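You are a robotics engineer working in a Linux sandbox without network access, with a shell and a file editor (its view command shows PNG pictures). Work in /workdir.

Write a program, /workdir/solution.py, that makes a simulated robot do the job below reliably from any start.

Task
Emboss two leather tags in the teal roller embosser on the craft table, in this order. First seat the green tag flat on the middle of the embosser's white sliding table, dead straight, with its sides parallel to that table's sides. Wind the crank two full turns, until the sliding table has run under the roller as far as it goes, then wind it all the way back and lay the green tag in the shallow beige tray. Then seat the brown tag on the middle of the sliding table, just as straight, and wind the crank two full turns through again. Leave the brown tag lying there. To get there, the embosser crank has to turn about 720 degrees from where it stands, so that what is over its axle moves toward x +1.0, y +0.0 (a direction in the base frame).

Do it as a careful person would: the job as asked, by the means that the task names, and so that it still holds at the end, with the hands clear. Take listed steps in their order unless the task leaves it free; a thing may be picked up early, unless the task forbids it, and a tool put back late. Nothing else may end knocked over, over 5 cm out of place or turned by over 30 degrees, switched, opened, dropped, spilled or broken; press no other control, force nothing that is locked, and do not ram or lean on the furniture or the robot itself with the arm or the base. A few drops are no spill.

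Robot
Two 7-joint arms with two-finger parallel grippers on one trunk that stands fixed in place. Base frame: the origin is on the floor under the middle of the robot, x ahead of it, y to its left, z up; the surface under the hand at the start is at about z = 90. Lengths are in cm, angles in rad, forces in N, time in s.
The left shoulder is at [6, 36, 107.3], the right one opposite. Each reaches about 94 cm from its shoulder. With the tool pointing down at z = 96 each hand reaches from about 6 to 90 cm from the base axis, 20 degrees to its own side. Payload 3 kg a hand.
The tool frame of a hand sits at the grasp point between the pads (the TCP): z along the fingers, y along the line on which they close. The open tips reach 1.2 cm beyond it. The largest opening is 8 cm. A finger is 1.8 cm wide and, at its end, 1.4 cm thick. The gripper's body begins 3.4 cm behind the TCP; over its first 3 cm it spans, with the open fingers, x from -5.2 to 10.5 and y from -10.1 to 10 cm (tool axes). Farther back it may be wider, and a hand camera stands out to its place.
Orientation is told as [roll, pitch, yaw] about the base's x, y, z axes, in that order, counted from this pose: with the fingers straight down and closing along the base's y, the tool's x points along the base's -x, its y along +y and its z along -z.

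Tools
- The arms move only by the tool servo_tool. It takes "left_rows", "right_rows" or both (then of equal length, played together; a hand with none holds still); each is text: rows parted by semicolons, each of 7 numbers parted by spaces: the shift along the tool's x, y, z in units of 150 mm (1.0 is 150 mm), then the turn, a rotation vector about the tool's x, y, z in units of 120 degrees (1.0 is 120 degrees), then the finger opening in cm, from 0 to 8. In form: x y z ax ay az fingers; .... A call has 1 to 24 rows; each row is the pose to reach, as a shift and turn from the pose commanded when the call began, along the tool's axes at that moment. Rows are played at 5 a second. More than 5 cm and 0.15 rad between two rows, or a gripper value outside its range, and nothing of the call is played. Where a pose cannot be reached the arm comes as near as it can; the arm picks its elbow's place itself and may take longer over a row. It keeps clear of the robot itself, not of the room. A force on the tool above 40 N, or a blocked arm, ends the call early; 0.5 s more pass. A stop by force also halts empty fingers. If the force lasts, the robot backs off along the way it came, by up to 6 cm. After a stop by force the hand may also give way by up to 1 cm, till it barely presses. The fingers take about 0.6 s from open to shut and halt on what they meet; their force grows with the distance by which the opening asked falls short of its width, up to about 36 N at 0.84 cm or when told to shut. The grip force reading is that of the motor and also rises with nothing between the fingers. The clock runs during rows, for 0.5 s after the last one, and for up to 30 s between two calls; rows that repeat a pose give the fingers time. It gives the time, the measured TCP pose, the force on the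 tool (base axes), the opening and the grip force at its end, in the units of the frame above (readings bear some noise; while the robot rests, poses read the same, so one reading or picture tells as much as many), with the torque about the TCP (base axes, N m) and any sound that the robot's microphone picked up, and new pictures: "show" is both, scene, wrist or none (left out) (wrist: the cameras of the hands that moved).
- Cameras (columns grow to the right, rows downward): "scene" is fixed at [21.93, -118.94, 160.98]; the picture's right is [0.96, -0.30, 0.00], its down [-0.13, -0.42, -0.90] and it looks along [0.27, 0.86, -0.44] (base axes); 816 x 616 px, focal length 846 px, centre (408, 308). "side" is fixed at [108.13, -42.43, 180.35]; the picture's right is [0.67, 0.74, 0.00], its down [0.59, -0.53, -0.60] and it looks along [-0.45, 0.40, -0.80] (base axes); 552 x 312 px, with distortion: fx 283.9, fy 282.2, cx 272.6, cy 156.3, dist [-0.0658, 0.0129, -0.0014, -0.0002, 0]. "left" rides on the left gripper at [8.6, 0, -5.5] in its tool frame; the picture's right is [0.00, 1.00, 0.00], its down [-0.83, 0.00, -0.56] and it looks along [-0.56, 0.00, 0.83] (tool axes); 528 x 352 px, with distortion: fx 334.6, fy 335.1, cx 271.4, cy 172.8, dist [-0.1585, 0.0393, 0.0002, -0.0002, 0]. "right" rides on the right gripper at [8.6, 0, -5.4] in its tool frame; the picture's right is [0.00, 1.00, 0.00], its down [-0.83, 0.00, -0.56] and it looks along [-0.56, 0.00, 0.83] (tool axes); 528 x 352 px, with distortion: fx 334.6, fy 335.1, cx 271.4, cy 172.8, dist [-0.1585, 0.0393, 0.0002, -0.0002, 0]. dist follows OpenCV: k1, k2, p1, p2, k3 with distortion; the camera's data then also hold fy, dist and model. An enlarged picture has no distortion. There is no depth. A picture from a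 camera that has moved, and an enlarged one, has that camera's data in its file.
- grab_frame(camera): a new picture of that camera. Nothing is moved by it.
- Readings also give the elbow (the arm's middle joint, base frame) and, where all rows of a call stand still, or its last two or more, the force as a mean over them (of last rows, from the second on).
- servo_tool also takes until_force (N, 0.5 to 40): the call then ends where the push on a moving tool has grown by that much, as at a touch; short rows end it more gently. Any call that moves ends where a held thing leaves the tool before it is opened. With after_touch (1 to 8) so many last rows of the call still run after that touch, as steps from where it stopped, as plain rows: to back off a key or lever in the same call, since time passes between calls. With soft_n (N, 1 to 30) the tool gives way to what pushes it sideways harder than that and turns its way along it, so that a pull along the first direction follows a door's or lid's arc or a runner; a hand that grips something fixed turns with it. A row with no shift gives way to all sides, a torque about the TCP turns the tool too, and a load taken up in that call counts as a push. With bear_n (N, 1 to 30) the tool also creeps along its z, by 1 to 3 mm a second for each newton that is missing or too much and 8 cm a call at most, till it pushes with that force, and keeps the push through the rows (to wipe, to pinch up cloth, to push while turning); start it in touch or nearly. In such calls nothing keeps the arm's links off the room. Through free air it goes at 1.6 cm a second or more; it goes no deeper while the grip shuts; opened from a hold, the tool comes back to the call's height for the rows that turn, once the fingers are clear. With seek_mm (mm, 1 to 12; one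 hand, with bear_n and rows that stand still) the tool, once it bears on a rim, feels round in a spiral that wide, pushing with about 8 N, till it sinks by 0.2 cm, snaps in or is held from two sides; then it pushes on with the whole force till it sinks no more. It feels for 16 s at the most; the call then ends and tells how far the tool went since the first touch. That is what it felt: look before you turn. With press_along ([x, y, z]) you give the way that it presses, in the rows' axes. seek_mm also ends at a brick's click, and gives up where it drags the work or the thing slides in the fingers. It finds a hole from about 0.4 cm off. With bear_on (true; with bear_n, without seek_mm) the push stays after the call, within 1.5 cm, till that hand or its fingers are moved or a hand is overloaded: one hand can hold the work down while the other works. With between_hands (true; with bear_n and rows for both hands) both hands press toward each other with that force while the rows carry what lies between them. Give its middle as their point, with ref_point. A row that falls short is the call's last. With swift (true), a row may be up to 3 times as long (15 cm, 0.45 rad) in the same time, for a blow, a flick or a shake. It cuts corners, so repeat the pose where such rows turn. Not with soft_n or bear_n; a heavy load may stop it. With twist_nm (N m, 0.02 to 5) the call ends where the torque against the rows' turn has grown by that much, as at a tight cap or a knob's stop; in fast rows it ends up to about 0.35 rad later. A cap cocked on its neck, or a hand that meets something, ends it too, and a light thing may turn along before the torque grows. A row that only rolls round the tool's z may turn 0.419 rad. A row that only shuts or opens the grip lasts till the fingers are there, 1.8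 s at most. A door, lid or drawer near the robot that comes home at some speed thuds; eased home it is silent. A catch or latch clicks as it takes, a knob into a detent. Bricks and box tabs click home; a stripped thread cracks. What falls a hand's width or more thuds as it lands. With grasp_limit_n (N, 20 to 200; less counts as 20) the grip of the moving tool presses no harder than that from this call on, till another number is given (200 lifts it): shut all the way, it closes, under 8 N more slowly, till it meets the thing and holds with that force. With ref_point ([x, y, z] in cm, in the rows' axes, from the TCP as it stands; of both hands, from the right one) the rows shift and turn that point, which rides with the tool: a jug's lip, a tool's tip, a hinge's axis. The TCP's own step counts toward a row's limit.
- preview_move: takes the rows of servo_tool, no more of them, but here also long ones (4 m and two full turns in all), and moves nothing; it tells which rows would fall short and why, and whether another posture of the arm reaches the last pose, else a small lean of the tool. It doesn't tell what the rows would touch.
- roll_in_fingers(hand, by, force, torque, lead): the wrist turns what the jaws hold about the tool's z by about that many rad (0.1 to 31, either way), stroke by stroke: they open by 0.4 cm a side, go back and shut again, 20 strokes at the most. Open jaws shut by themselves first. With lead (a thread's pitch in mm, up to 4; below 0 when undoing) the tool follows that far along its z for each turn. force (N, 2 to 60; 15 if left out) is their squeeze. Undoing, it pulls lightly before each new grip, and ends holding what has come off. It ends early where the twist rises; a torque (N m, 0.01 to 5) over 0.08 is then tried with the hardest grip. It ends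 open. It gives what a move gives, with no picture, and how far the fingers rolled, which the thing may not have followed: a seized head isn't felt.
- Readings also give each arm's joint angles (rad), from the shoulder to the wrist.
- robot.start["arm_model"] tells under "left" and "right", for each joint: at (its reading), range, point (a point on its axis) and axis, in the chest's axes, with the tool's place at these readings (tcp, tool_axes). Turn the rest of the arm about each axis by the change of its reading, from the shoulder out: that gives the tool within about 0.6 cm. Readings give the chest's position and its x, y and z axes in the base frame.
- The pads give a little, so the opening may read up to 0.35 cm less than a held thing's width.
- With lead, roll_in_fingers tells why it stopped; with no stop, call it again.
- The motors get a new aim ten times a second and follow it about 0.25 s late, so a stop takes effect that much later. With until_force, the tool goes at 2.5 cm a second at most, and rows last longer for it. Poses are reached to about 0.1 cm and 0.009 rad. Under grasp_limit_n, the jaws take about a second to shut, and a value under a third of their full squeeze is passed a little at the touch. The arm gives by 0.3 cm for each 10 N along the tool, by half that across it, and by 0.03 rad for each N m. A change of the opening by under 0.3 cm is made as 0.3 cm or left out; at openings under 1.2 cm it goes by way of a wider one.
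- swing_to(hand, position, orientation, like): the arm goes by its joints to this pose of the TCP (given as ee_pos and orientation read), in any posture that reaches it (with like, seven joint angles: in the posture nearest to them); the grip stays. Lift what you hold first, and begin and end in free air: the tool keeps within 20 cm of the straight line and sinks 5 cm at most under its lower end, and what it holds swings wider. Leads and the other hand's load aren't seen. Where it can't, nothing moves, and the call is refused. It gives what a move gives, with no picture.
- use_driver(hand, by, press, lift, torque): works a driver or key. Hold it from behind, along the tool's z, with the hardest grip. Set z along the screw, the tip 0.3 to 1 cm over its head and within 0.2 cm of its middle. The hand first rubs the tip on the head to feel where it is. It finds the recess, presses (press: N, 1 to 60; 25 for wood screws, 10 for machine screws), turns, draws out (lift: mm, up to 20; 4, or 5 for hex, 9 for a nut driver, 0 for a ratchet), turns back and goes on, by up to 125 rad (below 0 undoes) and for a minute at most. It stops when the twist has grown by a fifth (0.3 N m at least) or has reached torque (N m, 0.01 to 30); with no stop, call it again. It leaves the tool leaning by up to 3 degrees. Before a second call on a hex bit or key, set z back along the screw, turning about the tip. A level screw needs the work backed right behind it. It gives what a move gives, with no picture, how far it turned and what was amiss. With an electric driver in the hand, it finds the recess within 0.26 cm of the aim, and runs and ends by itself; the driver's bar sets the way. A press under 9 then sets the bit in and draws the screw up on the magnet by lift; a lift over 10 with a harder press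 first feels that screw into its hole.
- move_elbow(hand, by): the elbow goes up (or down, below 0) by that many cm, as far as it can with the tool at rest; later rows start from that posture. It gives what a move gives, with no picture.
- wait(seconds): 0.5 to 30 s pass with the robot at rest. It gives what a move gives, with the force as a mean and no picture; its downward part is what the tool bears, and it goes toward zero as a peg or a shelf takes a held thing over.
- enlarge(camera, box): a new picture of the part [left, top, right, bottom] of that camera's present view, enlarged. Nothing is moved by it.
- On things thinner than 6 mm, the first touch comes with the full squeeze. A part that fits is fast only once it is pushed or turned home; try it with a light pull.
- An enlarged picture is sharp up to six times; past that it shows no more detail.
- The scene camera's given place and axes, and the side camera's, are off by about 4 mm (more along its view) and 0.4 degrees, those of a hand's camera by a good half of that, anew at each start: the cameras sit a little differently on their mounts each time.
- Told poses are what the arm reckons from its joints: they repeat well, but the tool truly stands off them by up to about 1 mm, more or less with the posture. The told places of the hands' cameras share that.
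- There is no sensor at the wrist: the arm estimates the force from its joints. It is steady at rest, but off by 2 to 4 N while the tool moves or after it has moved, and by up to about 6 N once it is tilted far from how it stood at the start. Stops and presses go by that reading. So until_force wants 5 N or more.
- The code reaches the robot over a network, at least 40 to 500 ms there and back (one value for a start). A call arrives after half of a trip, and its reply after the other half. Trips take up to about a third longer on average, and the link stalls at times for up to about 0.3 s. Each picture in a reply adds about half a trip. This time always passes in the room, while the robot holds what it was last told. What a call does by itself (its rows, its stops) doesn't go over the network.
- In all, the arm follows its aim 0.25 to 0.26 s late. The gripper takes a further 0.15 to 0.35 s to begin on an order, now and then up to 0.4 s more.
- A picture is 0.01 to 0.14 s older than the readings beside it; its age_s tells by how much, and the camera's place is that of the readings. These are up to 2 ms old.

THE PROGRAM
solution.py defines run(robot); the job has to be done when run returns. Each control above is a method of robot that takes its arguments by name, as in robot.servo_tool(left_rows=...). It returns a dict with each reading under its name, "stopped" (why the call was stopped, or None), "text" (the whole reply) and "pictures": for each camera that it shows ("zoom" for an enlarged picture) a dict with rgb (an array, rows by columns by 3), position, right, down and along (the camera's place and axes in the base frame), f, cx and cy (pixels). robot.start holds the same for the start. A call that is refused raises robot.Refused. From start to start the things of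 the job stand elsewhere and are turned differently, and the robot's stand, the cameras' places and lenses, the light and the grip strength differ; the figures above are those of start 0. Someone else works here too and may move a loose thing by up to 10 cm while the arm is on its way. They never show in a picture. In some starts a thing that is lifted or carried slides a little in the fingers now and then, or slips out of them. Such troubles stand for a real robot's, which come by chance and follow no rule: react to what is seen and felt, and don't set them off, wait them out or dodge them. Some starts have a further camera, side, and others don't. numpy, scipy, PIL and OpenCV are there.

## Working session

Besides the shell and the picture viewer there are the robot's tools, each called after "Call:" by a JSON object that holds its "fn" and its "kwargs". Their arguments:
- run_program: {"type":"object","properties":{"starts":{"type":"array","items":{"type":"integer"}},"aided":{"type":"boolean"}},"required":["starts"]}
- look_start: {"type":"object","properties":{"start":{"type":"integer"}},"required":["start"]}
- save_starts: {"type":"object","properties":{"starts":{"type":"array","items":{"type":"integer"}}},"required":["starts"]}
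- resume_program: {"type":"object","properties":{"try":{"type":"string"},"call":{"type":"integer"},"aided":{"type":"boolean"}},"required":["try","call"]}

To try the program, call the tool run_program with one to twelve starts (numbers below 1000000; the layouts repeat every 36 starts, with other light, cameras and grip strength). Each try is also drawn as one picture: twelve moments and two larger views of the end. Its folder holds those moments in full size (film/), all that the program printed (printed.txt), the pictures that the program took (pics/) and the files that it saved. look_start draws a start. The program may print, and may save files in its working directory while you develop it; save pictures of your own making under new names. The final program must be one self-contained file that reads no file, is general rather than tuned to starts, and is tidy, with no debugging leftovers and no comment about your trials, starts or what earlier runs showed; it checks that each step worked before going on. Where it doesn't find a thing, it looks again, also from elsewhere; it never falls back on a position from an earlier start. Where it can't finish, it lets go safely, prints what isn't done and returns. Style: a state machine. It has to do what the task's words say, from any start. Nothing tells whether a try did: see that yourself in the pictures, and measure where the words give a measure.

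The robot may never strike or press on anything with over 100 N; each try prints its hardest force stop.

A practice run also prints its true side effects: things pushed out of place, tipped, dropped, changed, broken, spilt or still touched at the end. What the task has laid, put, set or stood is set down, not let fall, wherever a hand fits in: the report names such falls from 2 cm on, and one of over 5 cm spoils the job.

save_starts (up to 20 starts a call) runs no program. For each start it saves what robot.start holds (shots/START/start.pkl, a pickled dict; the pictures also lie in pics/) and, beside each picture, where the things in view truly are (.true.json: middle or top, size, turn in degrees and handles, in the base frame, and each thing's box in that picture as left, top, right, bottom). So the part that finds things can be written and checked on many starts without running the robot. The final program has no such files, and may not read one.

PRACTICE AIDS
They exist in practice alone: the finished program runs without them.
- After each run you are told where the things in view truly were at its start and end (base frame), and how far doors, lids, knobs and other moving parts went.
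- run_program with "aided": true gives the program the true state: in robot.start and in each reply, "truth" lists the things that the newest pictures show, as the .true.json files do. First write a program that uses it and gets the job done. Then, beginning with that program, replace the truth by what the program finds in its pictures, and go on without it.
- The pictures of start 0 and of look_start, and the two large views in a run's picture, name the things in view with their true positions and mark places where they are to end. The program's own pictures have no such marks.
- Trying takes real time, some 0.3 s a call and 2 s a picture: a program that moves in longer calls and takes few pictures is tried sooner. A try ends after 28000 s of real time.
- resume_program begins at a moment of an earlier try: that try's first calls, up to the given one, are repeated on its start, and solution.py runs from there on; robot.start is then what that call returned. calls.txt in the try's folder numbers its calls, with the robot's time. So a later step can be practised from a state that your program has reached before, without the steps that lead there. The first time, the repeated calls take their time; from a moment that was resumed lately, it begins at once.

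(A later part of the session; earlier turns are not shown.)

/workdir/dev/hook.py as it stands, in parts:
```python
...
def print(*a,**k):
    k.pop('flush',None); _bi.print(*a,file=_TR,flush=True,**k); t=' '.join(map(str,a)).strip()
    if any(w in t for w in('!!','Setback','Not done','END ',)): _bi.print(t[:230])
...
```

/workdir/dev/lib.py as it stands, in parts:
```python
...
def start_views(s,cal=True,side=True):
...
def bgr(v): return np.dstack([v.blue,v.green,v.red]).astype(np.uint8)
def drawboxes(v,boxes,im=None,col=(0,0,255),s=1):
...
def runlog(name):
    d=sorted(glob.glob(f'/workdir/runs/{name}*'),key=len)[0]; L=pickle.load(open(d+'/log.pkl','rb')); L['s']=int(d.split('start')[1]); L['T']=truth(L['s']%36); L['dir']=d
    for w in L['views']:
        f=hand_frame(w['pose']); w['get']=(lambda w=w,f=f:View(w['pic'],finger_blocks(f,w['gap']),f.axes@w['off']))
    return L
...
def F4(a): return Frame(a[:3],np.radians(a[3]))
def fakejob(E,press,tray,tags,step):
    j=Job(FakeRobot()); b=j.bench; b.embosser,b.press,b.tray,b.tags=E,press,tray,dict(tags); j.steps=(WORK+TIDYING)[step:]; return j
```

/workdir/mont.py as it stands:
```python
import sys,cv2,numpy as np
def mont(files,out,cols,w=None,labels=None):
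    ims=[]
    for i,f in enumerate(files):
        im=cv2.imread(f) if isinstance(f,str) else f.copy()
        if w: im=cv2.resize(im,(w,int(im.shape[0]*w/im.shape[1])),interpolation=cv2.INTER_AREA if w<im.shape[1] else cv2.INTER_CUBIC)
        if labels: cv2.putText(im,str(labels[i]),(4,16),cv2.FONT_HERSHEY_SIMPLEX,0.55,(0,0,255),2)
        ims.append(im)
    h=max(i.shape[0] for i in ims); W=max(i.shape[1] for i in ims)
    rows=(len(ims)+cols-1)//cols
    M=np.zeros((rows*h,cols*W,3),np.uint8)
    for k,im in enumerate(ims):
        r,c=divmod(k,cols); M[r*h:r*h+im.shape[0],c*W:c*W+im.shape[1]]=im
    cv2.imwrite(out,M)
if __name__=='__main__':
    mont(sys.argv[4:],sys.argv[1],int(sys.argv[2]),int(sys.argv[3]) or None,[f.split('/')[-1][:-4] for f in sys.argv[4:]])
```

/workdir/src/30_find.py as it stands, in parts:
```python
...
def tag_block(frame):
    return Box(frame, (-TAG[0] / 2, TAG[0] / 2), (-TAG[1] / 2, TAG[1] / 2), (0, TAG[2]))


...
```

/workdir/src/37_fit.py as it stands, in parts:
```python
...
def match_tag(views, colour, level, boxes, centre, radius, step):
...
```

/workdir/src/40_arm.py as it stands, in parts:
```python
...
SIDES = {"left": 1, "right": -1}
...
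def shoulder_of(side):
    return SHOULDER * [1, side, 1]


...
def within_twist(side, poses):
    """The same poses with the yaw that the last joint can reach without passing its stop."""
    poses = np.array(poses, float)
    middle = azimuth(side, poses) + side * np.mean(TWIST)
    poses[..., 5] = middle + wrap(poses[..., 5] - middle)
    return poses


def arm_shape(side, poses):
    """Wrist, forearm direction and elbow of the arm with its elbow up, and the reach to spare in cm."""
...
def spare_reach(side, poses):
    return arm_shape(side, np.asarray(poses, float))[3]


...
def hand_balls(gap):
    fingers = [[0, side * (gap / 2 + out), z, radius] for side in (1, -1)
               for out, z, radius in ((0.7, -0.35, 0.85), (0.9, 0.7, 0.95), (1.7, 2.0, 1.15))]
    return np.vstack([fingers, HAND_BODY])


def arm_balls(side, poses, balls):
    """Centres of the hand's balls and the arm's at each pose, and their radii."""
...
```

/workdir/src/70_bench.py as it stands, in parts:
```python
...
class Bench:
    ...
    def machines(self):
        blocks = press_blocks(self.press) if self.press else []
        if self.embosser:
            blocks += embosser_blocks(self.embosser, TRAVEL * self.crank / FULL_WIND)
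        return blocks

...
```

Call:
{"fn": "run_program", "kwargs": {"starts": [37,39,40,42,43,44,45,46,50,51]}}

```text
start 37: the program ran to its end; ended at 367 s after 115 calls; force stops 0; side effects: none; picture: runs/013_start37/film.png
truly, at the start (base frame, cm): leather tag middle [59.6, 27.5, 90.2], turned -62.0 degrees; embosser table top [53.5, 5.0, 95.0], turned -90.0 degrees; embosser crank middle [65.0, -9.8, 105.3], turned to 0.0 degrees (shut 0.0, open 720.0); finished work tray top [47.1, -21.7, 90.2], turned -21.0 degrees; leather tag middle [39.4, 36.0, 90.2], turned 14.0 degrees; embosser yoke middle [65.0, 5.0, 101.2], slid to -0.0 (shut 0.0, open 0.8); embosser roller middle [65.0, 5.0, 97.8], turned to 0.0 degrees (shut 0.0, open 360.0); finished work tray middle [47.1, -21.7, 92.0], turned -21.0 degrees; embosser table middle [58.3, 5.0, 94.5], slid to 0.0 (shut 0.0, open 16.0)
truly, at the end (base frame, cm): leather tag middle [47.4, -22.1, 90.6], turned 91.0 degrees; embosser table top [69.5, 5.0, 95.0], turned -90.0 degrees; embosser crank middle [65.0, -9.8, 105.3], turned to 720.0 degrees (shut 0.0, open 720.0); finished work tray top [47.2, -21.9, 90.2], turned -20.0 degrees; leather tag middle [69.3, 5.0, 95.2], turned -90.0 degrees; badge press lever middle [59.2, -58.1, 127.0], turned to -0.0 degrees (shut 0.0, open 65.0); badge press ram middle [59.0, -52.0, 105.1], slid to -0.0 (shut 0.0, open 5.0)
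truly, parts that move: embosser crank turns from 0 (shut) to 720 (open) degrees: 0 at the start, 0 to 720 on the way, 720 at the end; embosser yoke slides from 0 (shut) to 8 (open) mm: -0 at the start, -0 to 0.6 on the way, 0.6 at the end; embosser roller turns from 0 (shut) to 360 (open) degrees: 0 at the start, -2.3 to 218.2 on the way, 214.7 at the end; embosser table slides from 0 (shut) to 160 (open) mm: 0 at the start, 0 to 160 on the way, 160 at the end; badge press lever turns from 0 (shut) to 65 (open) degrees: -0 at the start, -0 to -0 on the way, -0 at the end; badge press ram slides from 0 (shut) to 50 (open) mm: -0 at the start, -0 to -0 on the way, -0 at the end; craft pen drawer slides from 0 (shut) to 368 (open) mm: 0 at the start, 0 to 0 on the way, 0 at the end
END calls 115 t 366.5 max elbow dev 6.1 cpu 42

start 39: the program ran to its end; ended at 436 s after 134 calls; force stops 0; side effects: none; picture: runs/013_start39/film.png
truly, at the start (base frame, cm): leather tag middle [64.2, 25.9, 90.2], turned 131.0 degrees; embosser table top [53.5, 5.0, 95.0], turned -90.0 degrees; embosser crank middle [65.0, -9.8, 105.3], turned to 0.0 degrees (shut 0.0, open 720.0); finished work tray top [56.3, -19.6, 90.2], turned -5.0 degrees; leather tag middle [41.2, 38.2, 90.2], turned 8.0 degrees; embosser yoke middle [65.0, 5.0, 101.2], slid to -0.0 (shut 0.0, open 0.8); embosser table middle [58.3, 5.0, 94.5], slid to 0.0 (shut 0.0, open 16.0); embosser roller middle [65.0, 5.0, 97.8], turned to 0.0 degrees (shut 0.0, open 360.0); finished work tray middle [56.3, -19.6, 92.0], turned -5.0 degrees
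truly, at the end (base frame, cm): leather tag middle [56.2, -19.9, 90.6], turned -90.0 degrees; embosser table top [69.5, 5.0, 95.0], turned -90.0 degrees; embosser crank middle [65.0, -9.8, 105.3], turned to 720.0 degrees (shut 0.0, open 720.0); finished work tray top [56.3, -19.6, 90.2], turned -5.0 degrees; leather tag middle [69.3, 5.0, 95.2], turned -90.0 degrees; badge press lever middle [59.2, -58.1, 127.0], turned to -0.0 degrees (shut 0.0, open 65.0); badge press ram middle [59.0, -52.0, 105.1], slid to -0.0 (shut 0.0, open 5.0)
truly, parts that move: embosser crank turns from 0 (shut) to 720 (open) degrees: 0 at the start, 0 to 720 on the way, 720 at the end; embosser yoke slides from 0 (shut) to 8 (open) mm: -0 at the start, -0 to 0.6 on the way, 0.6 at the end; embosser table slides from 0 (shut) to 160 (open) mm: 0 at the start, 0 to 160 on the way, 160 at the end; embosser roller turns from 0 (shut) to 360 (open) degrees: 0 at the start, -2.3 to 217.5 on the way, 214.5 at the end; badge press lever turns from 0 (shut) to 65 (open) degrees: -0 at the start, -0 to -0 on the way, -0 at the end; badge press ram slides from 0 (shut) to 50 (open) mm: -0 at the start, -0 to -0 on the way, -0 at the end; craft pen drawer slides from 0 (shut) to 368 (open) mm: 0 at the start, 0 to 0 on the way, 0 at the end
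!!STOP 17 stopped in row 5 (left hand): the held thing left the tool; the commanded pose is now the measured one [70.61 26.87 93.79  0.    0.   -2.43] [0.4, 1.1, -1.3]
END calls 134 t 435.7 max elbow dev 8.4 cpu 44

start 40: the program ran to its end; ended at 357 s after 117 calls; force stops 0; side effects: none; picture: runs/013_start40/film.png
truly, at the start (base frame, cm): leather tag middle [61.6, 33.0, 90.2], turned -120.0 degrees; embosser table top [53.5, 5.0, 95.0], turned -90.0 degrees; embosser crank middle [65.0, -9.7, 105.3], turned to 0.0 degrees (shut 0.0, open 720.0); finished work tray top [53.3, -22.0, 90.2], turned 130.0 degrees; leather tag middle [42.6, 39.6, 90.2], turned 49.0 degrees; embosser yoke middle [65.0, 5.0, 101.2], slid to -0.0 (shut 0.0, open 0.8); embosser roller middle [65.0, 5.0, 97.8], turned to 0.0 degrees (shut 0.0, open 360.0); embosser table middle [58.3, 5.0, 94.5], slid to 0.0 (shut 0.0, open 16.0); finished work tray middle [53.3, -22.0, 92.0], turned 130.0 degrees; badge press lever middle [59.2, -58.1, 127.0], turned to -0.0 degrees (shut 0.0, open 65.0); badge press ram middle [59.0, -52.0, 105.1], slid to -0.0 (shut 0.0, open 5.0)
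truly, at the end (base frame, cm): leather tag middle [53.8, -22.3, 90.6], turned -102.0 degrees; embosser table top [69.5, 5.0, 95.0], turned -90.0 degrees; embosser crank middle [65.0, -9.7, 105.3], turned to 720.0 degrees (shut 0.0, open 720.0); finished work tray top [53.7, -22.1, 90.2], turned 142.0 degrees; leather tag middle [69.4, 5.0, 95.2], turned 90.0 degrees; badge press lever middle [59.2, -58.1, 127.0], turned to -0.0 degrees (shut 0.0, open 65.0); badge press ram middle [59.0, -52.0, 105.1], slid to -0.0 (shut 0.0, open 5.0)
truly, parts that move: embosser crank turns from 0 (shut) to 720 (open) degrees: 0 at the start, 0 to 720 on the way, 720 at the end; embosser yoke slides from 0 (shut) to 8 (open) mm: -0 at the start, -0 to 0.6 on the way, 0.6 at the end; embosser roller turns from 0 (shut) to 360 (open) degrees: 0 at the start, -2.3 to 220.9 on the way, 216 at the end; embosser table slides from 0 (shut) to 160 (open) mm: 0 at the start, 0 to 160 on the way, 160 at the end; badge press lever turns from 0 (shut) to 65 (open) degrees: -0 at the start, -0 to -0 on the way, -0 at the end; badge press ram slides from 0 (shut) to 50 (open) mm: -0 at the start, -0 to -0 on the way, -0 at the end; craft pen drawer slides from 0 (shut) to 368 (open) mm: 0 at the start, 0 to 0 on the way, 0 at the end
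END calls 117 t 356.6 max elbow dev 5.0 cpu 36

start 42: the program ran to its end; ended at 389 s after 118 calls; force stops 0; side effects: none; picture: runs/013_start42/film.png
truly, at the start (base frame, cm): leather tag middle [53.0, 24.3, 90.2], turned 162.0 degrees; embosser table top [53.5, 5.0, 95.0], turned -90.0 degrees; embosser crank middle [65.0, -9.7, 105.3], turned to 0.0 degrees (shut 0.0, open 720.0); finished work tray top [59.9, -20.5, 90.2], turned 64.0 degrees; leather tag middle [46.6, 36.7, 90.2], turned -45.0 degrees; embosser yoke middle [65.0, 5.0, 101.2], slid to -0.0 (shut 0.0, open 0.8); finished work tray middle [59.9, -20.5, 92.0], turned 64.0 degrees; embosser roller middle [65.0, 5.0, 97.8], turned to 0.0 degrees (shut 0.0, open 360.0); badge press ram middle [59.0, -52.0, 105.1], slid to -0.0 (shut 0.0, open 5.0); badge press lever middle [59.2, -58.1, 127.0], turned to -0.0 degrees (shut 0.0, open 65.0); embosser table middle [58.3, 5.0, 94.5], slid to 0.0 (shut 0.0, open 16.0)
truly, at the end (base frame, cm): leather tag middle [59.6, -21.9, 90.6], turned -42.0 degrees; embosser table top [69.5, 5.0, 95.0], turned -90.0 degrees; embosser crank middle [65.0, -9.7, 105.3], turned to 720.0 degrees (shut 0.0, open 720.0); finished work tray top [59.7, -21.0, 90.2], turned 65.0 degrees; leather tag middle [69.3, 5.0, 95.2], turned -90.0 degrees; badge press lever middle [59.2, -58.1, 127.0], turned to -0.0 degrees (shut 0.0, open 65.0); badge press ram middle [59.0, -52.0, 105.1], slid to -0.0 (shut 0.0, open 5.0)
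truly, parts that move: embosser crank turns from 0 (shut) to 720 (open) degrees: 0 at the start, 0 to 720 on the way, 720 at the end; embosser yoke slides from 0 (shut) to 8 (open) mm: -0 at the start, -0 to 0.6 on the way, 0.6 at the end; embosser roller turns from 0 (shut) to 360 (open) degrees: 0 at the start, -2.3 to 218.6 on the way, 215.7 at the end; badge press ram slides from 0 (shut) to 50 (open) mm: -0 at the start, -0 to -0 on the way, -0 at the end; badge press lever turns from 0 (shut) to 65 (open) degrees: -0 at the start, -0 to -0 on the way, -0 at the end; embosser table slides from 0 (shut) to 160 (open) mm: 0 at the start, 0 to 160 on the way, 160 at the end; craft pen drawer slides from 0 (shut) to 368 (open) mm: 0 at the start, 0 to 0 on the way, 0 at the end
END calls 118 t 389.3 max elbow dev 4.7 cpu 41

start 43: the program ran to its end; ended at 383 s after 117 calls; force stops 0; side effects: none; picture: runs/013_start43/film.png
truly, at the start (base frame, cm): leather tag middle [76.6, 17.7, 90.2], turned -50.0 degrees; embosser table top [53.5, -5.0, 95.0], turned -90.0 degrees; embosser crank middle [65.0, -19.7, 105.3], turned to 0.0 degrees (shut 0.0, open 720.0); finished work tray top [80.8, -30.3, 90.2], turned -15.0 degrees; leather tag middle [62.5, 24.1, 90.2], turned 97.0 degrees; embosser yoke middle [65.0, -5.0, 101.2], slid to -0.0 (shut 0.0, open 0.8); embosser roller middle [65.0, -5.0, 97.8], turned to 0.0 degrees (shut 0.0, open 360.0); embosser table middle [58.3, -5.0, 94.5], slid to 0.0 (shut 0.0, open 16.0); badge press ram middle [59.0, -62.0, 105.1], slid to -0.0 (shut 0.0, open 5.0); badge press lever middle [59.2, -68.1, 127.0], turned to -0.0 degrees (shut 0.0, open 65.0)
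truly, at the end (base frame, cm): leather tag middle [80.5, -30.8, 90.6], turned 89.0 degrees; embosser table top [69.5, -5.0, 95.0], turned -90.0 degrees; embosser crank middle [65.0, -19.7, 105.3], turned to 720.0 degrees (shut 0.0, open 720.0); finished work tray top [80.7, -30.7, 90.2], turned -15.0 degrees; leather tag middle [69.4, -5.0, 95.2], turned 90.0 degrees; badge press lever middle [59.2, -68.1, 127.0], turned to -0.0 degrees (shut 0.0, open 65.0); badge press ram middle [59.0, -62.0, 105.1], slid to -0.0 (shut 0.0, open 5.0)
truly, parts that move: embosser crank turns from 0 (shut) to 720 (open) degrees: 0 at the start, 0 to 720 on the way, 720 at the end; embosser yoke slides from 0 (shut) to 8 (open) mm: -0 at the start, -0 to 0.6 on the way, 0.6 at the end; embosser roller turns from 0 (shut) to 360 (open) degrees: 0 at the start, -2.1 to 222.1 on the way, 216.9 at the end; embosser table slides from 0 (shut) to 160 (open) mm: 0 at the start, 0 to 160 on the way, 160 at the end; badge press ram slides from 0 (shut) to 50 (open) mm: -0 at the start, -0 to -0 on the way, -0 at the end; badge press lever turns from 0 (shut) to 65 (open) degrees: -0 at the start, -0 to -0 on the way, -0 at the end
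END calls 117 t 383.1 max elbow dev 5.1 cpu 44

start 44: the program ran to its end; ended at 321 s after 114 calls; force stops 0; side effects: ready tray was pushed out of place; picture: runs/013_start44/film.png
truly, at the start (base frame, cm): leather tag middle [61.6, -12.6, 90.2], turned 57.0 degrees; embosser table top [48.4, -34.3, 95.0], turned -135.0 degrees; embosser crank middle [46.2, -52.8, 105.3], turned to 0.0 degrees (shut 0.0, open 720.0); finished work tray top [30.8, -54.5, 90.2], turned -115.0 degrees; leather tag middle [62.9, 1.4, 90.2], turned -50.0 degrees; embosser yoke middle [56.6, -42.4, 101.2], slid to -0.0 (shut 0.0, open 0.8); embosser roller middle [56.6, -42.4, 97.8], turned to 0.0 degrees (shut 0.0, open 360.0); embosser table middle [51.8, -37.7, 94.5], slid to 0.0 (shut 0.0, open 16.0); finished work tray middle [30.8, -54.5, 92.0], turned -115.0 degrees
truly, at the end (base frame, cm): leather tag middle [23.9, -45.6, 90.6], turned -30.0 degrees; embosser table top [48.5, -34.3, 95.0], turned -135.0 degrees; embosser crank middle [46.2, -52.9, 105.3], turned to 0.5 degrees (shut 0.0, open 720.0); finished work tray top [23.9, -51.4, 90.2], turned -116.0 degrees; leather tag middle [62.9, 1.4, 90.2], turned -50.0 degrees; embosser yoke middle [56.6, -42.4, 101.2], slid to -0.0 (shut 0.0, open 0.8); finished work tray middle [23.9, -51.4, 92.0], turned -116.0 degrees; embosser roller middle [56.6, -42.4, 97.8], turned to -2.4 degrees (shut 0.0, open 360.0); embosser table middle [51.8, -37.7, 94.5], slid to 0.01 (shut 0.0, open 16.0)
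truly, parts that move: embosser crank turns from 0 (shut) to 720 (open) degrees: 0 at the start, 0 to 720 on the way, 0.5 at the end; embosser yoke slides from 0 (shut) to 8 (open) mm: -0 at the start, -0 to 0.6 on the way, -0 at the end; embosser roller turns from 0 (shut) to 360 (open) degrees: 0 at the start, -2.4 to 218.2 on the way, -2.4 at the end; embosser table slides from 0 (shut) to 160 (open) mm: 0 at the start, 0 to 160 on the way, 0.1 at the end; badge press lever turns from 0 (shut) to 65 (open) degrees: -0 at the start, -0 to -0 on the way, -0 at the end; badge press ram slides from 0 (shut) to 50 (open) mm: -0 at the start, -0 to -0 on the way, -0 at the end; craft pen drawer slides from 0 (shut) to 368 (open) mm: 0 at the start, 0 to 0 on the way, 0 at the end
Setback in check_tray: the left hand fell short of its pose
Setback in recover: the left hand fell short of its pose
Setback in recover: the left hand fell short of its pose
Setback in recover: the left hand fell short of its pose
Setback in recover: the left hand fell short of its pose
Setback in recover: the left hand fell short of its pose
Not done: lay the green tag in the tray.
Not done: seat the brown tag on the sliding table.
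Not done: wind the brown tag through.
Setback in recover: the left hand fell short of its pose
Setback in recover: the left hand fell short of its pose
Setback in recover: the left hand fell short of its pose
Setback in recover: the left hand fell short of its pose
Setback in recover: the left hand fell short of its pose
Setback in recover: the left hand fell short of its pose
Not done: leave the tray where it stood.
Setback in recover: the left hand fell short of its pose
Setback in recover: the left hand fell short of its pose
Setback in recover: the left hand fell short of its pose
Setback in recover: the left hand fell short of its pose
Setback in recover: the left hand fell short of its pose
Setback in recover: the left hand fell short of its pose
Not done: take the hands clear.
END calls 114 t 321.3 max elbow dev 11.7 cpu 29

start 45: the program ran to its end; ended at 326 s after 103 calls; force stops 0; side effects: none; picture: runs/013_start45/film.png
truly, at the start (base frame, cm): leather tag middle [69.5, 33.8, 90.2], turned 2.0 degrees; embosser table top [53.5, 5.0, 95.0], turned -90.0 degrees; embosser crank middle [65.0, -9.8, 105.3], turned to 0.0 degrees (shut 0.0, open 720.0); finished work tray top [56.8, -24.8, 90.2], turned -105.0 degrees; leather tag middle [44.5, 38.5, 90.2], turned 110.0 degrees; embosser yoke middle [65.0, 5.0, 101.2], slid to -0.0 (shut 0.0, open 0.8); embosser roller middle [65.0, 5.0, 97.8], turned to 0.0 degrees (shut 0.0, open 360.0); embosser table middle [58.3, 5.0, 94.5], slid to 0.0 (shut 0.0, open 16.0); finished work tray middle [56.8, -24.8, 92.0], turned -105.0 degrees
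truly, at the end (base frame, cm): leather tag middle [58.3, -25.5, 90.6], turned 65.0 degrees; embosser table top [53.5, 5.0, 95.0], turned -90.0 degrees; embosser crank middle [65.0, -9.8, 105.3], turned to 0.0 degrees (shut 0.0, open 720.0); finished work tray top [56.4, -24.5, 90.2], turned -106.0 degrees; leather tag middle [44.5, 38.5, 90.2], turned 110.0 degrees; badge press lever middle [59.2, -58.1, 127.0], turned to -0.0 degrees (shut 0.0, open 65.0); badge press ram middle [59.0, -52.0, 105.1], slid to -0.0 (shut 0.0, open 5.0)
truly, parts that move: embosser crank turns from 0 (shut) to 720 (open) degrees: 0 at the start, 0 to 720 on the way, 0 at the end; embosser yoke slides from 0 (shut) to 8 (open) mm: -0 at the start, -0 to 0.6 on the way, -0 at the end; embosser roller turns from 0 (shut) to 360 (open) degrees: 0 at the start, -2.9 to 217.4 on the way, -2.9 at the end; embosser table slides from 0 (shut) to 160 (open) mm: 0 at the start, 0 to 160 on the way, 0 at the end; badge press lever turns from 0 (shut) to 65 (open) degrees: -0 at the start, -0 to -0 on the way, -0 at the end; badge press ram slides from 0 (shut) to 50 (open) mm: -0 at the start, -0 to -0 on the way, -0 at the end; craft pen drawer slides from 0 (shut) to 368 (open) mm: 0 at the start, 0 to 0 on the way, 0 at the end
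Setback in find_tag: no pose to look from
Setback in find_tag: no pose to look from
Setback in find_tag: no pose to look from
Setback in find_tag: no pose to look from
Setback in find_tag: no pose to look from
Setback in find_tag: no pose to look from
Not done: seat the brown tag on the sliding table.
Not done: wind the brown tag through.
END calls 103 t 326.2 max elbow dev 8.3 cpu 32

start 46: the program ran to its end; ended at 424 s after 141 calls; force stops 0; side effects: none; picture: runs/013_start46/film.png
truly, at the start (base frame, cm): leather tag middle [73.3, 28.0, 90.2], turned -136.0 degrees; embosser table top [53.5, 5.0, 95.0], turned -90.0 degrees; embosser crank middle [65.0, -9.8, 105.3], turned to 0.0 degrees (shut 0.0, open 720.0); finished work tray top [55.7, -23.4, 90.2], turned -121.0 degrees; leather tag middle [49.5, 40.0, 90.2], turned 23.0 degrees; embosser yoke middle [65.0, 5.0, 101.2], slid to -0.0 (shut 0.0, open 0.8); embosser roller middle [65.0, 5.0, 97.8], turned to 0.0 degrees (shut 0.0, open 360.0); embosser table middle [58.3, 5.0, 94.5], slid to 0.0 (shut 0.0, open 16.0); finished work tray middle [55.7, -23.4, 92.0], turned -121.0 degrees
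truly, at the end (base frame, cm): leather tag middle [57.8, -24.7, 90.6], turned -127.0 degrees; embosser table top [69.5, 5.0, 95.0], turned -90.0 degrees; embosser crank middle [65.0, -9.8, 105.3], turned to 720.0 degrees (shut 0.0, open 720.0); finished work tray top [55.7, -23.3, 90.2], turned -121.0 degrees; leather tag middle [69.5, 5.0, 95.2], turned 90.0 degrees; badge press lever middle [59.2, -58.1, 127.0], turned to -0.0 degrees (shut 0.0, open 65.0); badge press ram middle [59.0, -52.0, 105.1], slid to -0.0 (shut 0.0, open 5.0)
truly, parts that move: embosser crank turns from 0 (shut) to 720 (open) degrees: 0 at the start, 0 to 720 on the way, 720 at the end; embosser yoke slides from 0 (shut) to 8 (open) mm: -0 at the start, -0 to 0.6 on the way, 0.6 at the end; embosser roller turns from 0 (shut) to 360 (open) degrees: 0 at the start, -2.4 to 218.3 on the way, 218.1 at the end; embosser table slides from 0 (shut) to 160 (open) mm: 0 at the start, 0 to 160 on the way, 160 at the end; badge press lever turns from 0 (shut) to 65 (open) degrees: -0 at the start, -0 to -0 on the way, -0 at the end; badge press ram slides from 0 (shut) to 50 (open) mm: -0 at the start, -0 to -0 on the way, -0 at the end; craft pen drawer slides from 0 (shut) to 368 (open) mm: 0 at the start, 0 to 0 on the way, 0 at the end
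!!STOP 16 stopped in row 13 (left hand): the held thing left the tool; the commanded pose is now the measured one [53.16  6.33 98.79  0.   -0.01 -0.04] [-2.3, 1.7, 3.4]
!!STOP 94 stopped in row 9 (left hand): the held thing left the tool; the commanded pose is now the measured one [49.44 26.22 94.33 -0.   -0.12 -0.75] [-0.4, 1.1, 1.3]
END calls 141 t 424.0 max elbow dev 5.8 cpu 47

start 50: the program ran to its end; ended at 364 s after 114 calls; force stops 0; side effects: none; picture: runs/013_start50/film.png
truly, at the start (base frame, cm): leather tag middle [77.4, 27.4, 90.2], turned -159.0 degrees; embosser table top [53.5, 5.0, 95.0], turned -90.0 degrees; embosser crank middle [65.0, -9.8, 105.3], turned to 0.0 degrees (shut 0.0, open 720.0); finished work tray top [48.6, -22.2, 90.2], turned -127.0 degrees; leather tag middle [51.6, 39.8, 90.2], turned 91.0 degrees; embosser yoke middle [65.0, 5.0, 101.2], slid to -0.0 (shut 0.0, open 0.8); finished work tray middle [48.6, -22.2, 92.0], turned -127.0 degrees; embosser roller middle [65.0, 5.0, 97.8], turned to 0.0 degrees (shut 0.0, open 360.0); embosser table middle [58.3, 5.0, 94.5], slid to 0.0 (shut 0.0, open 16.0)
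truly, at the end (base frame, cm): leather tag middle [48.3, -22.3, 90.6], turned -78.0 degrees; embosser table top [69.5, 5.0, 95.0], turned -90.0 degrees; embosser crank middle [65.0, -9.8, 105.3], turned to 720.0 degrees (shut 0.0, open 720.0); finished work tray top [48.4, -22.1, 90.2], turned -127.0 degrees; leather tag middle [69.3, 5.1, 95.2], turned 90.0 degrees; badge press lever middle [59.2, -58.1, 127.0], turned to -0.0 degrees (shut 0.0, open 65.0); badge press ram middle [59.0, -52.0, 105.1], slid to -0.0 (shut 0.0, open 5.0)
truly, parts that move: embosser crank turns from 0 (shut) to 720 (open) degrees: 0 at the start, 0 to 720 on the way, 720 at the end; embosser yoke slides from 0 (shut) to 8 (open) mm: -0 at the start, -0 to 0.6 on the way, 0.6 at the end; embosser roller turns from 0 (shut) to 360 (open) degrees: 0 at the start, -2.3 to 217 on the way, 215 at the end; embosser table slides from 0 (shut) to 160 (open) mm: 0 at the start, 0 to 160 on the way, 160 at the end; badge press lever turns from 0 (shut) to 65 (open) degrees: -0 at the start, -0 to -0 on the way, -0 at the end; badge press ram slides from 0 (shut) to 50 (open) mm: -0 at the start, -0 to -0 on the way, -0 at the end; craft pen drawer slides from 0 (shut) to 368 (open) mm: 0 at the start, 0 to 0 on the way, 0 at the end
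END calls 114 t 364.2 max elbow dev 5.3 cpu 39

start 51: the program ran to its end; ended at 403 s after 119 calls; force stops 0; side effects: none; picture: runs/013_start51/film.png
truly, at the start (base frame, cm): leather tag middle [50.2, 26.7, 90.2], turned 2.0 degrees; embosser table top [53.5, 5.0, 95.0], turned -90.0 degrees; embosser crank middle [65.0, -9.7, 105.3], turned to 0.0 degrees (shut 0.0, open 720.0); finished work tray top [55.7, -23.6, 90.2], turned 152.0 degrees; leather tag middle [47.8, 37.0, 90.2], turned -165.0 degrees; finished work tray middle [55.7, -23.6, 92.0], turned 152.0 degrees; embosser yoke middle [65.0, 5.0, 101.2], slid to -0.0 (shut 0.0, open 0.8); embosser roller middle [65.0, 5.0, 97.8], turned to 0.0 degrees (shut 0.0, open 360.0); badge press ram middle [59.0, -52.0, 105.1], slid to -0.0 (shut 0.0, open 5.0); badge press lever middle [59.2, -58.1, 127.0], turned to -0.0 degrees (shut 0.0, open 65.0); embosser table middle [58.3, 5.0, 94.5], slid to 0.0 (shut 0.0, open 16.0)
truly, at the end (base frame, cm): leather tag middle [56.2, -23.7, 90.6], turned 78.0 degrees; embosser table top [69.5, 5.0, 95.0], turned -90.0 degrees; embosser crank middle [65.0, -9.7, 105.3], turned to 720.0 degrees (shut 0.0, open 720.0); finished work tray top [56.1, -23.5, 90.2], turned 152.0 degrees; leather tag middle [69.4, 5.0, 95.2], turned -90.0 degrees; badge press lever middle [59.2, -58.1, 127.0], turned to -0.0 degrees (shut 0.0, open 65.0); badge press ram middle [59.0, -52.0, 105.1], slid to -0.0 (shut 0.0, open 5.0)
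truly, parts that move: embosser crank turns from 0 (shut) to 720 (open) degrees: 0 at the start, 0 to 720 on the way, 720 at the end; embosser yoke slides from 0 (shut) to 8 (open) mm: -0 at the start, -0 to 0.6 on the way, 0.6 at the end; embosser roller turns from 0 (shut) to 360 (open) degrees: 0 at the start, -2.2 to 218.8 on the way, 216.3 at the end; badge press ram slides from 0 (shut) to 50 (open) mm: -0 at the start, -0 to -0 on the way, -0 at the end; badge press lever turns from 0 (shut) to 65 (open) degrees: -0 at the start, -0 to -0 on the way, -0 at the end; embosser table slides from 0 (shut) to 160 (open) mm: 0 at the start, 0 to 160 on the way, 160 at the end; craft pen drawer slides from 0 (shut) to 368 (open) mm: 0 at the start, 0 to 0 on the way, 0 at the end
END calls 119 t 403.2 max elbow dev 8.0 cpu 38
```

```bash
cd /workdir; cat > /tmp/a.py <<'EOF'
exec(open('/workdir/dev/lib.py').read())
L=runlog('013_start44')
for c in L['calls']:
    if 62<c['n']<84: print(c['n'],c['state'],c['h'],c['pose'].round(2),np.round(c['q'],2),np.round(c['elbow']),'%.1f'%c['de'],'spare %.1f'%spare_reach(SIDES[c['h']],within_twist(SIDES[c['h']],c['pose'])))
L=runlog('013_start45')
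for c in L['calls']:
    if 72<c['n']: print(c['n'],c['state'],c['h'],c['pose'].round(2),np.round(c['q'],2),np.round(c['elbow']),'%.1f'%c['de'],'spare %.1f'%spare_reach(SIDES[c['h']],within_twist(SIDES[c['h']],c['pose'])))
EOF
python /tmp/a.py; grep '^    E' runs/013_start45/trace.txt | tail -2; grep '^    E' runs/013_start44/trace.txt | tail -2;  sed -n '76,80p' runs/013_start44/calls.txt | cut -c1-400
```

```text
63 find_tag left [ 44.13  47.66 128.09   0.    -0.01   0.3 ] [-0.3  -0.48  0.    2.01  0.    1.6   0.  ] [ -1.  34. 139.] 0.1 spare 18.6
64 find_tag right [ 48.8  -36.84 113.85  -0.     0.3   -0.02] [ 0.04 -0.21 -0.05  2.09 -0.01  1.57  0.01] [  7. -36. 140.] 0.3 spare 20.5
66 pick_tag right [ 44.1  -47.91 127.97   0.     0.    -0.3 ] [-0.1  -0.48 -0.15  2.01 -0.07  1.61  0.07] [ -1. -36. 139.] 2.7 spare 18.5
67 pick_tag left [ 44.04   8.54 114.11   0.    -0.08  -0.22] [ 0.02 -0.38  0.55  2.25  0.18  1.16  0.26] [  1.  32. 139.] 6.5 spare 16.8
68 pick_tag left [ 44.23 -34.33  98.96  -0.01  -0.16  -0.78] [ 0.73  0.95  0.64  1.01 -0.6   1.19  0.52] [ 25.  13. 120.] 5.7 spare 1.2
70 pick_tag left [ 44.47 -34.43  97.31   0.    -0.16  -0.78] [ 0.74  0.96  0.63  1.01 -0.61  1.16  0.52] [ 25.  12. 120.] 5.7 spare 1.3
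71 pick_tag left [ 44.51 -34.37  96.33   0.    -0.16  -0.78] [ 0.73  0.97  0.62  1.03 -0.61  1.14  0.52] [ 25.  12. 120.] 5.9 spare 1.4
72 pick_tag left [ 44.49 -34.38  96.33   0.    -0.16  -0.78] [ 0.73  0.97  0.62  1.03 -0.61  1.14  0.52] [ 25.  12. 120.] 5.8 spare 1.4
73 pick_tag left [ 44.47 -34.36  98.81   0.    -0.16  -0.78] [ 0.74  0.95  0.63  1.   -0.59  1.19  0.51] [ 25.  12. 120.] 5.5 spare 1.1
74 carry_tag left [ 34.6  -38.95  97.66   0.    -0.17  -1.46] [ 0.79  0.99  0.74  1.03 -0.62  1.15 -0.02] [ 23.  11. 120.] 7.0 spare 1.5
75 carry_tag left [ 25.39 -42.65  97.13   0.    -0.16  -2.1 ] [ 0.94  1.11  0.82  0.84 -0.64  1.28 -0.6 ] [ 19.   8. 116.] 5.7 spare -0.2
76 lay_tag left [ 25.47 -42.62  92.59   0.    -0.16  -2.1 ] [ 0.93  1.14  0.8   0.9  -0.65  1.19 -0.58] [ 20.   8. 115.] 6.5 spare 0.2
77 lay_tag left [ 25.51 -42.68  91.75   0.    -0.17  -2.09] [ 0.92  1.15  0.79  0.91 -0.64  1.17 -0.58] [ 20.   8. 115.] 6.6 spare 0.4
78 lay_tag left [ 25.53 -42.69  91.75  -0.    -0.16  -2.09] [ 0.94  1.16  0.79  0.88 -0.64  1.19 -0.58] [ 20.   7. 115.] 6.2 spare 0.1
79 lay_tag left [ 25.48 -42.65  97.27  -0.    -0.16  -2.09] [ 0.96  1.11  0.8   0.82 -0.61  1.29 -0.6 ] [ 19.   7. 116.] 5.4 spare -0.4
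80 check_tray left [ 20.74 -35.17 117.75   0.    -0.2   -1.46] [ 0.78  0.58  0.86  1.23 -0.46  1.32  0.12] [ 17.  16. 131.] 7.0 spare 3.6
81 recover left [ 20.71 -35.19 117.75   0.    -0.2   -1.46] [ 0.78  0.58  0.86  1.22 -0.46  1.32  0.12] [ 17.  16. 131.] 7.0 spare 3.6
82 recover left [ 20.71 -35.19 117.75   0.    -0.2   -1.46] [ 0.78  0.58  0.86  1.22 -0.46  1.32  0.12] [ 17.  16. 131.] 7.0 spare 3.6
83 recover left [ 20.71 -35.19 117.75   0.    -0.2   -1.46] [ 0.78  0.58  0.86  1.22 -0.46  1.32  0.12] [ 17.  16. 131.] 7.0 spare 3.6
73 lay_tag right [ 48.51 -25.02  91.66   0.     0.    -0.01] [ 0.39 -0.05 -0.14  2.59 -0.01  0.61  0.27] [ 12. -35. 139.] 0.2 spare 6.2
74 lay_tag right [ 48.51 -24.95  97.18   0.     0.    -0.01] [ 0.38 -0.18 -0.13  2.55 -0.03  0.77  0.28] [  9. -36. 140.] 0.7 spare 9.4
75 check_tray right [ 45.23 -25.51 125.55  -0.     0.3    0.26] [ 0.39 -0.26 -0.11  1.84 -0.02  1.87  0.03] [  6. -37. 140.] 0.9 spare 14.4
77 recover right [ 45.21 -25.52 125.56  -0.     0.3    0.26] [ 0.39 -0.26 -0.11  1.84 -0.02  1.87  0.03] [  6. -37. 140.] 0.9 spare 14.4
78 recover right [ 45.23 -25.52 128.58  -0.     0.3    0.26] [ 0.39 -0.24 -0.11  1.73 -0.02  1.95  0.03] [  7. -37. 140.] 0.8 spare 12.2
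79 recover right [ 45.22 -25.53 128.55  -0.     0.3    0.26] [ 0.39 -0.24 -0.11  1.74 -0.02  1.95  0.03] [  7. -37. 140.] 0.8 spare 12.2
80 recover right [ 45.17 -25.53 131.53  -0.     0.3    0.26] [ 0.39 -0.21 -0.11  1.62 -0.02  2.03  0.03] [  8. -36. 140.] 0.6 spare 9.9
81 recover right [ 45.18 -25.52 131.51  -0.     0.3    0.26] [ 0.39 -0.21 -0.11  1.62 -0.02  2.03  0.03] [  8. -36. 140.] 0.6 spare 9.9
82 recover right [ 45.18 -25.52 134.52  -0.     0.3    0.26] [ 0.39 -0.17 -0.11  1.5  -0.02  2.11  0.02] [  9. -36. 140.] 0.5 spare 7.6
83 recover right [ 45.18 -25.52 134.52  -0.     0.3    0.26] [ 0.39 -0.17 -0.11  1.5  -0.02  2.11  0.02] [  9. -36. 140.] 0.5 spare 7.6
84 recover right [ 45.15 -25.51 137.55  -0.     0.3    0.26] [ 0.38 -0.11 -0.11  1.35 -0.01  2.21  0.02] [ 11. -35. 140.] 0.3 spare 5.2
85 recover right [ 45.16 -25.49 137.53  -0.     0.3    0.26] [ 0.38 -0.11 -0.11  1.35 -0.01  2.21  0.02] [ 11. -35. 140.] 0.3 spare 5.2
86 recover right [ 45.17 -25.53 140.48  -0.     0.3    0.26] [ 0.38 -0.04 -0.11  1.18 -0.01  2.31  0.01] [ 13. -34. 139.] 0.1 spare 2.8
87 recover right [ 45.17 -25.52 140.48  -0.     0.3    0.26] [ 0.38 -0.04 -0.11  1.18 -0.01  2.31  0.01] [ 13. -34. 139.] 0.1 spare 2.8
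88 recover right [ 45.14 -25.58 143.52  -0.     0.3    0.26] [ 0.37  0.07 -0.12  0.94  0.    2.44 -0.  ] [ 16. -33. 138.] 0.1 spare 0.3
89 return_tray right [ 45.06 -25.44 125.6    0.     0.3    0.27] [ 0.43 -0.27 -0.14  1.84 -0.03  1.86  0.03] [  6. -37. 140.] 1.2 spare 14.5
91 return_tray right [ 44.2  -47.85 128.02   0.     0.    -0.3 ] [ 0.15 -0.5  -0.33  2.   -0.16  1.62  0.16] [ -2. -40. 139.] 6.1 spare 18.4
92 return_tray left [ 39.99  12.92 112.43   0.01  -0.    -0.55] [ 0.63 -0.46 -0.03  2.4  -0.02  1.2   0.07] [  1.  40. 139.] 0.5 spare 14.3
93 return_tray left [ 35.78 -22.78  96.43  -0.01  -0.    -1.41] [ 0.94  0.45  0.18  1.74 -0.08  0.96 -0.26] [ 17.  18. 132.] 1.9 spare 12.4
94 return_tray left [ 35.72 -22.83  92.84  -0.     0.    -1.41] [ 0.94  0.5   0.18  1.76 -0.11  0.89 -0.24] [ 18.  17. 131.] 2.1 spare 11.8
95 return_tray left [ 35.69 -22.85  92.85   0.     0.    -1.41] [ 0.95  0.5   0.18  1.76 -0.11  0.89 -0.24] [ 18.  17. 131.] 2.1 spare 11.8
96 return_tray left [ 41.77 -20.34  92.81   0.    -0.    -1.64] [ 0.83  0.52  0.2   1.73 -0.12  0.9  -0.56] [ 20.  18. 131.] 2.3 spare 12.0
97 return_tray left [ 47.92 -18.22  92.81   0.     0.    -1.85] [ 0.73  0.58  0.22  1.64 -0.15  0.95 -0.85] [ 23.  19. 129.] 2.6 spare 10.2
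98 return_tray left [ 47.91 -18.23  92.81   0.     0.    -1.85] [ 0.73  0.58  0.22  1.64 -0.15  0.95 -0.85] [ 23.  19. 129.] 2.6 spare 10.2
99 return_tray left [ 47.87 -18.25  96.35   0.     0.    -1.85] [ 0.72  0.53  0.23  1.61 -0.14  1.01 -0.85] [ 22.  19. 130.] 2.4 spare 9.8
100 return_tray left [ 48.93 -16.06 123.76   0.    -0.    -0.88] [ 0.8   0.46  0.13  1.01 -0.06  1.68  0.03] [ 20.  20. 132.] 0.7 spare 0.9
102 withdraw left [ 46.46  16.09 125.9   -0.     0.    -0.28] [ 0.59 -0.33 -0.11  1.94 -0.03  1.53  0.2 ] [  4.  38. 140.] 1.3 spare 16.8
103 withdraw left [ 44.24  47.82 128.16   0.     0.     0.3 ] [ 0.3  -0.53 -0.43  2.   -0.22  1.64  0.21] [ -2.  42. 138.] 8.3 spare 18.3
    E [64.85, 4.95, 90.0, -0.38] press [65.01, -51.9, 90.0, -0.07] tray [56.06, -24.01, 90.0, 74.0] {'green': [58.33, -25.59, 90.4, -25.18], 'brown': [105.86, -16.51, 90.0, 105.0]}
    E [64.85, 4.95, 90.0, -0.38] press [65.01, -51.9, 90.0, -0.07] tray [56.06, -24.01, 90.0, 74.0] {'green': [58.33, -25.59, 90.4, -25.18], 'brown': [105.86, -16.51, 90.0, 105.0]}
    E [56.56, -42.45, 90.0, -45.04] press [16.22, -82.63, 90.0, -44.99] tray [23.59, -51.63, 90.0, 64.0] {'green': [48.29, -34.25, 95.0, 135.03], 'brown': [63.09, 1.57, 90.0, 40.0]}
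    E [56.56, -42.45, 90.0, -45.04] press [16.22, -82.63, 90.0, -44.99] tray [23.59, -51.63, 90.0, 64.0] {'green': [46.76, -36.75, 95.0, 135.18], 'brown': [63.09, 1.57, 90.0, 40.0]}
76 267.8 s servo_tool
77 270.5 s servo_tool
78 272.5 s servo_tool
79 275.3 s servo_tool
80 278.1 s servo_tool
```

```bash
cd /workdir; cat > /tmp/a.py <<'EOF'
exec(open('/workdir/dev/lib.py').read())
import os
def body(side,pose):
    P=within_twist(side,pose)[None]; c,r=arm_balls(side,P,hand_balls(8)); e=arm_shape(side,P)[2][0]; s=shoulder_of(side)
    ex=np.vstack([s+(e-s)*k for k in(0,.25,.5,.75)]+[s-[0,0,z] for z in (10,20,30)])
    return np.vstack([c[0],ex]),np.r_[r,[8]*len(ex)]
for d in sorted(glob.glob('/workdir/runs/01[1-3]*')):
    L=pickle.load(open(d+'/log.pkl','rb')); P={w['hand']:w['pose'] for w in L['views'][:2]}; out=[]
    for c in L['calls']:
        P[c['h']]=c['pose']; (a,ra),(b,rb)=body(1,P['left']),body(-1,P['right'])
        D=np.linalg.norm(a[:,None]-b,axis=2)-ra[:,None]-rb; i,j=np.unravel_index(D.argmin(),D.shape)
        out.append((round(D.min(),1),c['n'],c['state'],c['h'],a[i].round().tolist(),b[j].round().tolist()))
    out.sort(); print(os.path.basename(d),out[0])
    if 'start44' in d: print([o[:2] for o in sorted(out,key=lambda o:o[1]) if 66<o[1]<81])
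EOF
python /tmp/a.py; cat > /tmp/b.py <<'EOF'
exec(open('/workdir/dev/lib.py').read())
L=runlog('013_start45'); print(os.listdir(L['dir']+'/pics')[:8] if 'os' in dir() else '')
ims=[cv2.resize(bgr(w['get']()),(396,264)) for w in L['views'][:4]]
import os
for f in sorted(os.listdir(L['dir']+'/pics'))[:10]: print(f)
cv2.imwrite('/workdir/v/a.png',np.hstack(ims))
EOF
python /tmp/b.py
```

```text
011_start11 (np.float64(32.4), 1, 'survey', 'left', [30.0, 36.0, 148.0], [44.0, -4.0, 144.0])
011_start12 (np.float64(9.8), 120, 'drag_tag', 'left', [27.0, -27.0, 111.0], [6.0, -36.0, 107.0])
011_start20 (np.float64(30.2), 231, 'finish', 'left', [55.0, -7.0, 125.0], [46.0, -39.0, 133.0])
011_start5 (np.float64(14.7), 38, 'drag_tag', 'left', [40.0, -23.0, 117.0], [38.0, -37.0, 133.0])
012_start41 (np.float64(41.0), 78, 'find_tag', 'right', [44.0, 39.0, 133.0], [58.0, -2.0, 119.0])
012_start48 (np.float64(18.9), 95, 'lay_tag', 'left', [49.0, -18.0, 119.0], [43.0, -38.0, 133.0])
012_start63 (np.float64(12.9), 100, 'pick_tag', 'right', [46.0, 43.0, 128.0], [46.0, 30.0, 115.0])
012_start65 (np.float64(21.5), 6, 'find_tag', 'right', [41.0, 38.0, 133.0], [50.0, 11.0, 131.0])
012_start68 (np.float64(11.3), 86, 'find_tag', 'right', [39.0, 37.0, 133.0], [44.0, 21.0, 128.0])
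012_start70 (np.float64(22.6), 1, 'survey', 'left', [30.0, 36.0, 148.0], [41.0, 9.0, 138.0])
013_start37 (np.float64(7.1), 72, 'find_tag', 'right', [38.0, 37.0, 133.0], [42.0, 25.0, 128.0])
013_start39 (np.float64(9.5), 48, 'clear_tray', 'left', [43.0, -24.0, 132.0], [40.0, -37.0, 133.0])
013_start40 (np.float64(24.3), 57, 'find_tag', 'right', [43.0, 38.0, 133.0], [50.0, 13.0, 124.0])
013_start42 (np.float64(24.1), 4, 'survey', 'right', [43.0, 38.0, 133.0], [51.0, 13.0, 123.0])
013_start43 (np.float64(25.4), 90, 'check_seat', 'left', [51.0, -13.0, 121.0], [43.0, -38.0, 133.0])
013_start44 (np.float64(-1.2), 77, 'lay_tag', 'left', [17.0, -33.0, 111.0], [6.0, -36.0, 107.0])
[(np.float64(35.6), 67), (np.float64(8.2), 68), (np.float64(9.5), 70), (np.float64(10.2), 71), (np.float64(10.2), 72), (np.float64(8.3), 73), (np.float64(6.9), 74), (np.float64(-0.3), 75), (np.float64(-0.9), 76), (np.float64(-1.2), 77), (np.float64(-1.1), 78), (np.float64(-0.1), 79), (np.float64(-0.1), 80)]
013_start45 (np.float64(11.0), 36, 'clear_tray', 'left', [35.0, -22.0, 132.0], [38.0, -37.0, 133.0])
013_start46 (np.float64(12.2), 139, 'return_tray', 'left', [44.0, -22.0, 132.0], [39.0, -37.0, 133.0])
013_start50 (np.float64(24.1), 56, 'find_tag', 'right', [43.0, 38.0, 133.0], [50.0, 13.0, 124.0])
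013_start51 (np.float64(12.3), 117, 'return_tray', 'left', [45.0, -22.0, 132.0], [40.0, -37.0, 133.0])

000_left.json
000_left.png
000_right.json
000_right.png
000_scene.json
000_scene.png
000_side.json
000_side.png
004_right.json
004_right.png
```

Call:
{"fn": "save_starts", "kwargs": {"starts": [45]}}

```text
shots/45: start.pkl, pics/000_scene.true.json, pics/000_right.true.json, pics/000_left.true.json, pics/000_side.true.json
```

```bash
cd /workdir; cat > /tmp/b.py <<'EOF'
exec(open('/workdir/dev/lib.py').read())
L=runlog('013_start45'); S=start_views(45)
V=[S['scene'],S['side']]+[w['get']() for w in L['views'][:4]]
ims=[]
for v in V:
    im=drawboxes(v,[tag_block(F4([105.86,-16.5,90,105]))]); im=drawboxes(v,[tag_block(F4([44.5,38.5,90,200]))],im,(0,255,0)); ims.append(cv2.resize(im,(528,352)))
cv2.imwrite('/workdir/v/a.png',np.vstack([np.hstack(ims[:3]),np.hstack(ims[3:])]))
T=L['T']; b=fakejob(T['E'],T['press'],T['tray'],{},1).bench
for c,r in (((105.86,-16.5),14),((44.5,38.5),14)):
    print(c,[round(match_tag([v],'brown',0,b.machines(),c,r,.5)[1],2) for v in V],match_tag(V,'brown',0,b.machines(),c,r,.5)[1])
EOF
python /tmp/b.py
```

```text
(105.86, -16.5) [0.4, 0.12, 0.4, 0.19, 0.1, 0.0] 1.0621048212051392
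(44.5, 38.5) [0.99, 0.01, 0.1, 0.0, 0.0, 0.1] 0.9923264384269714
```

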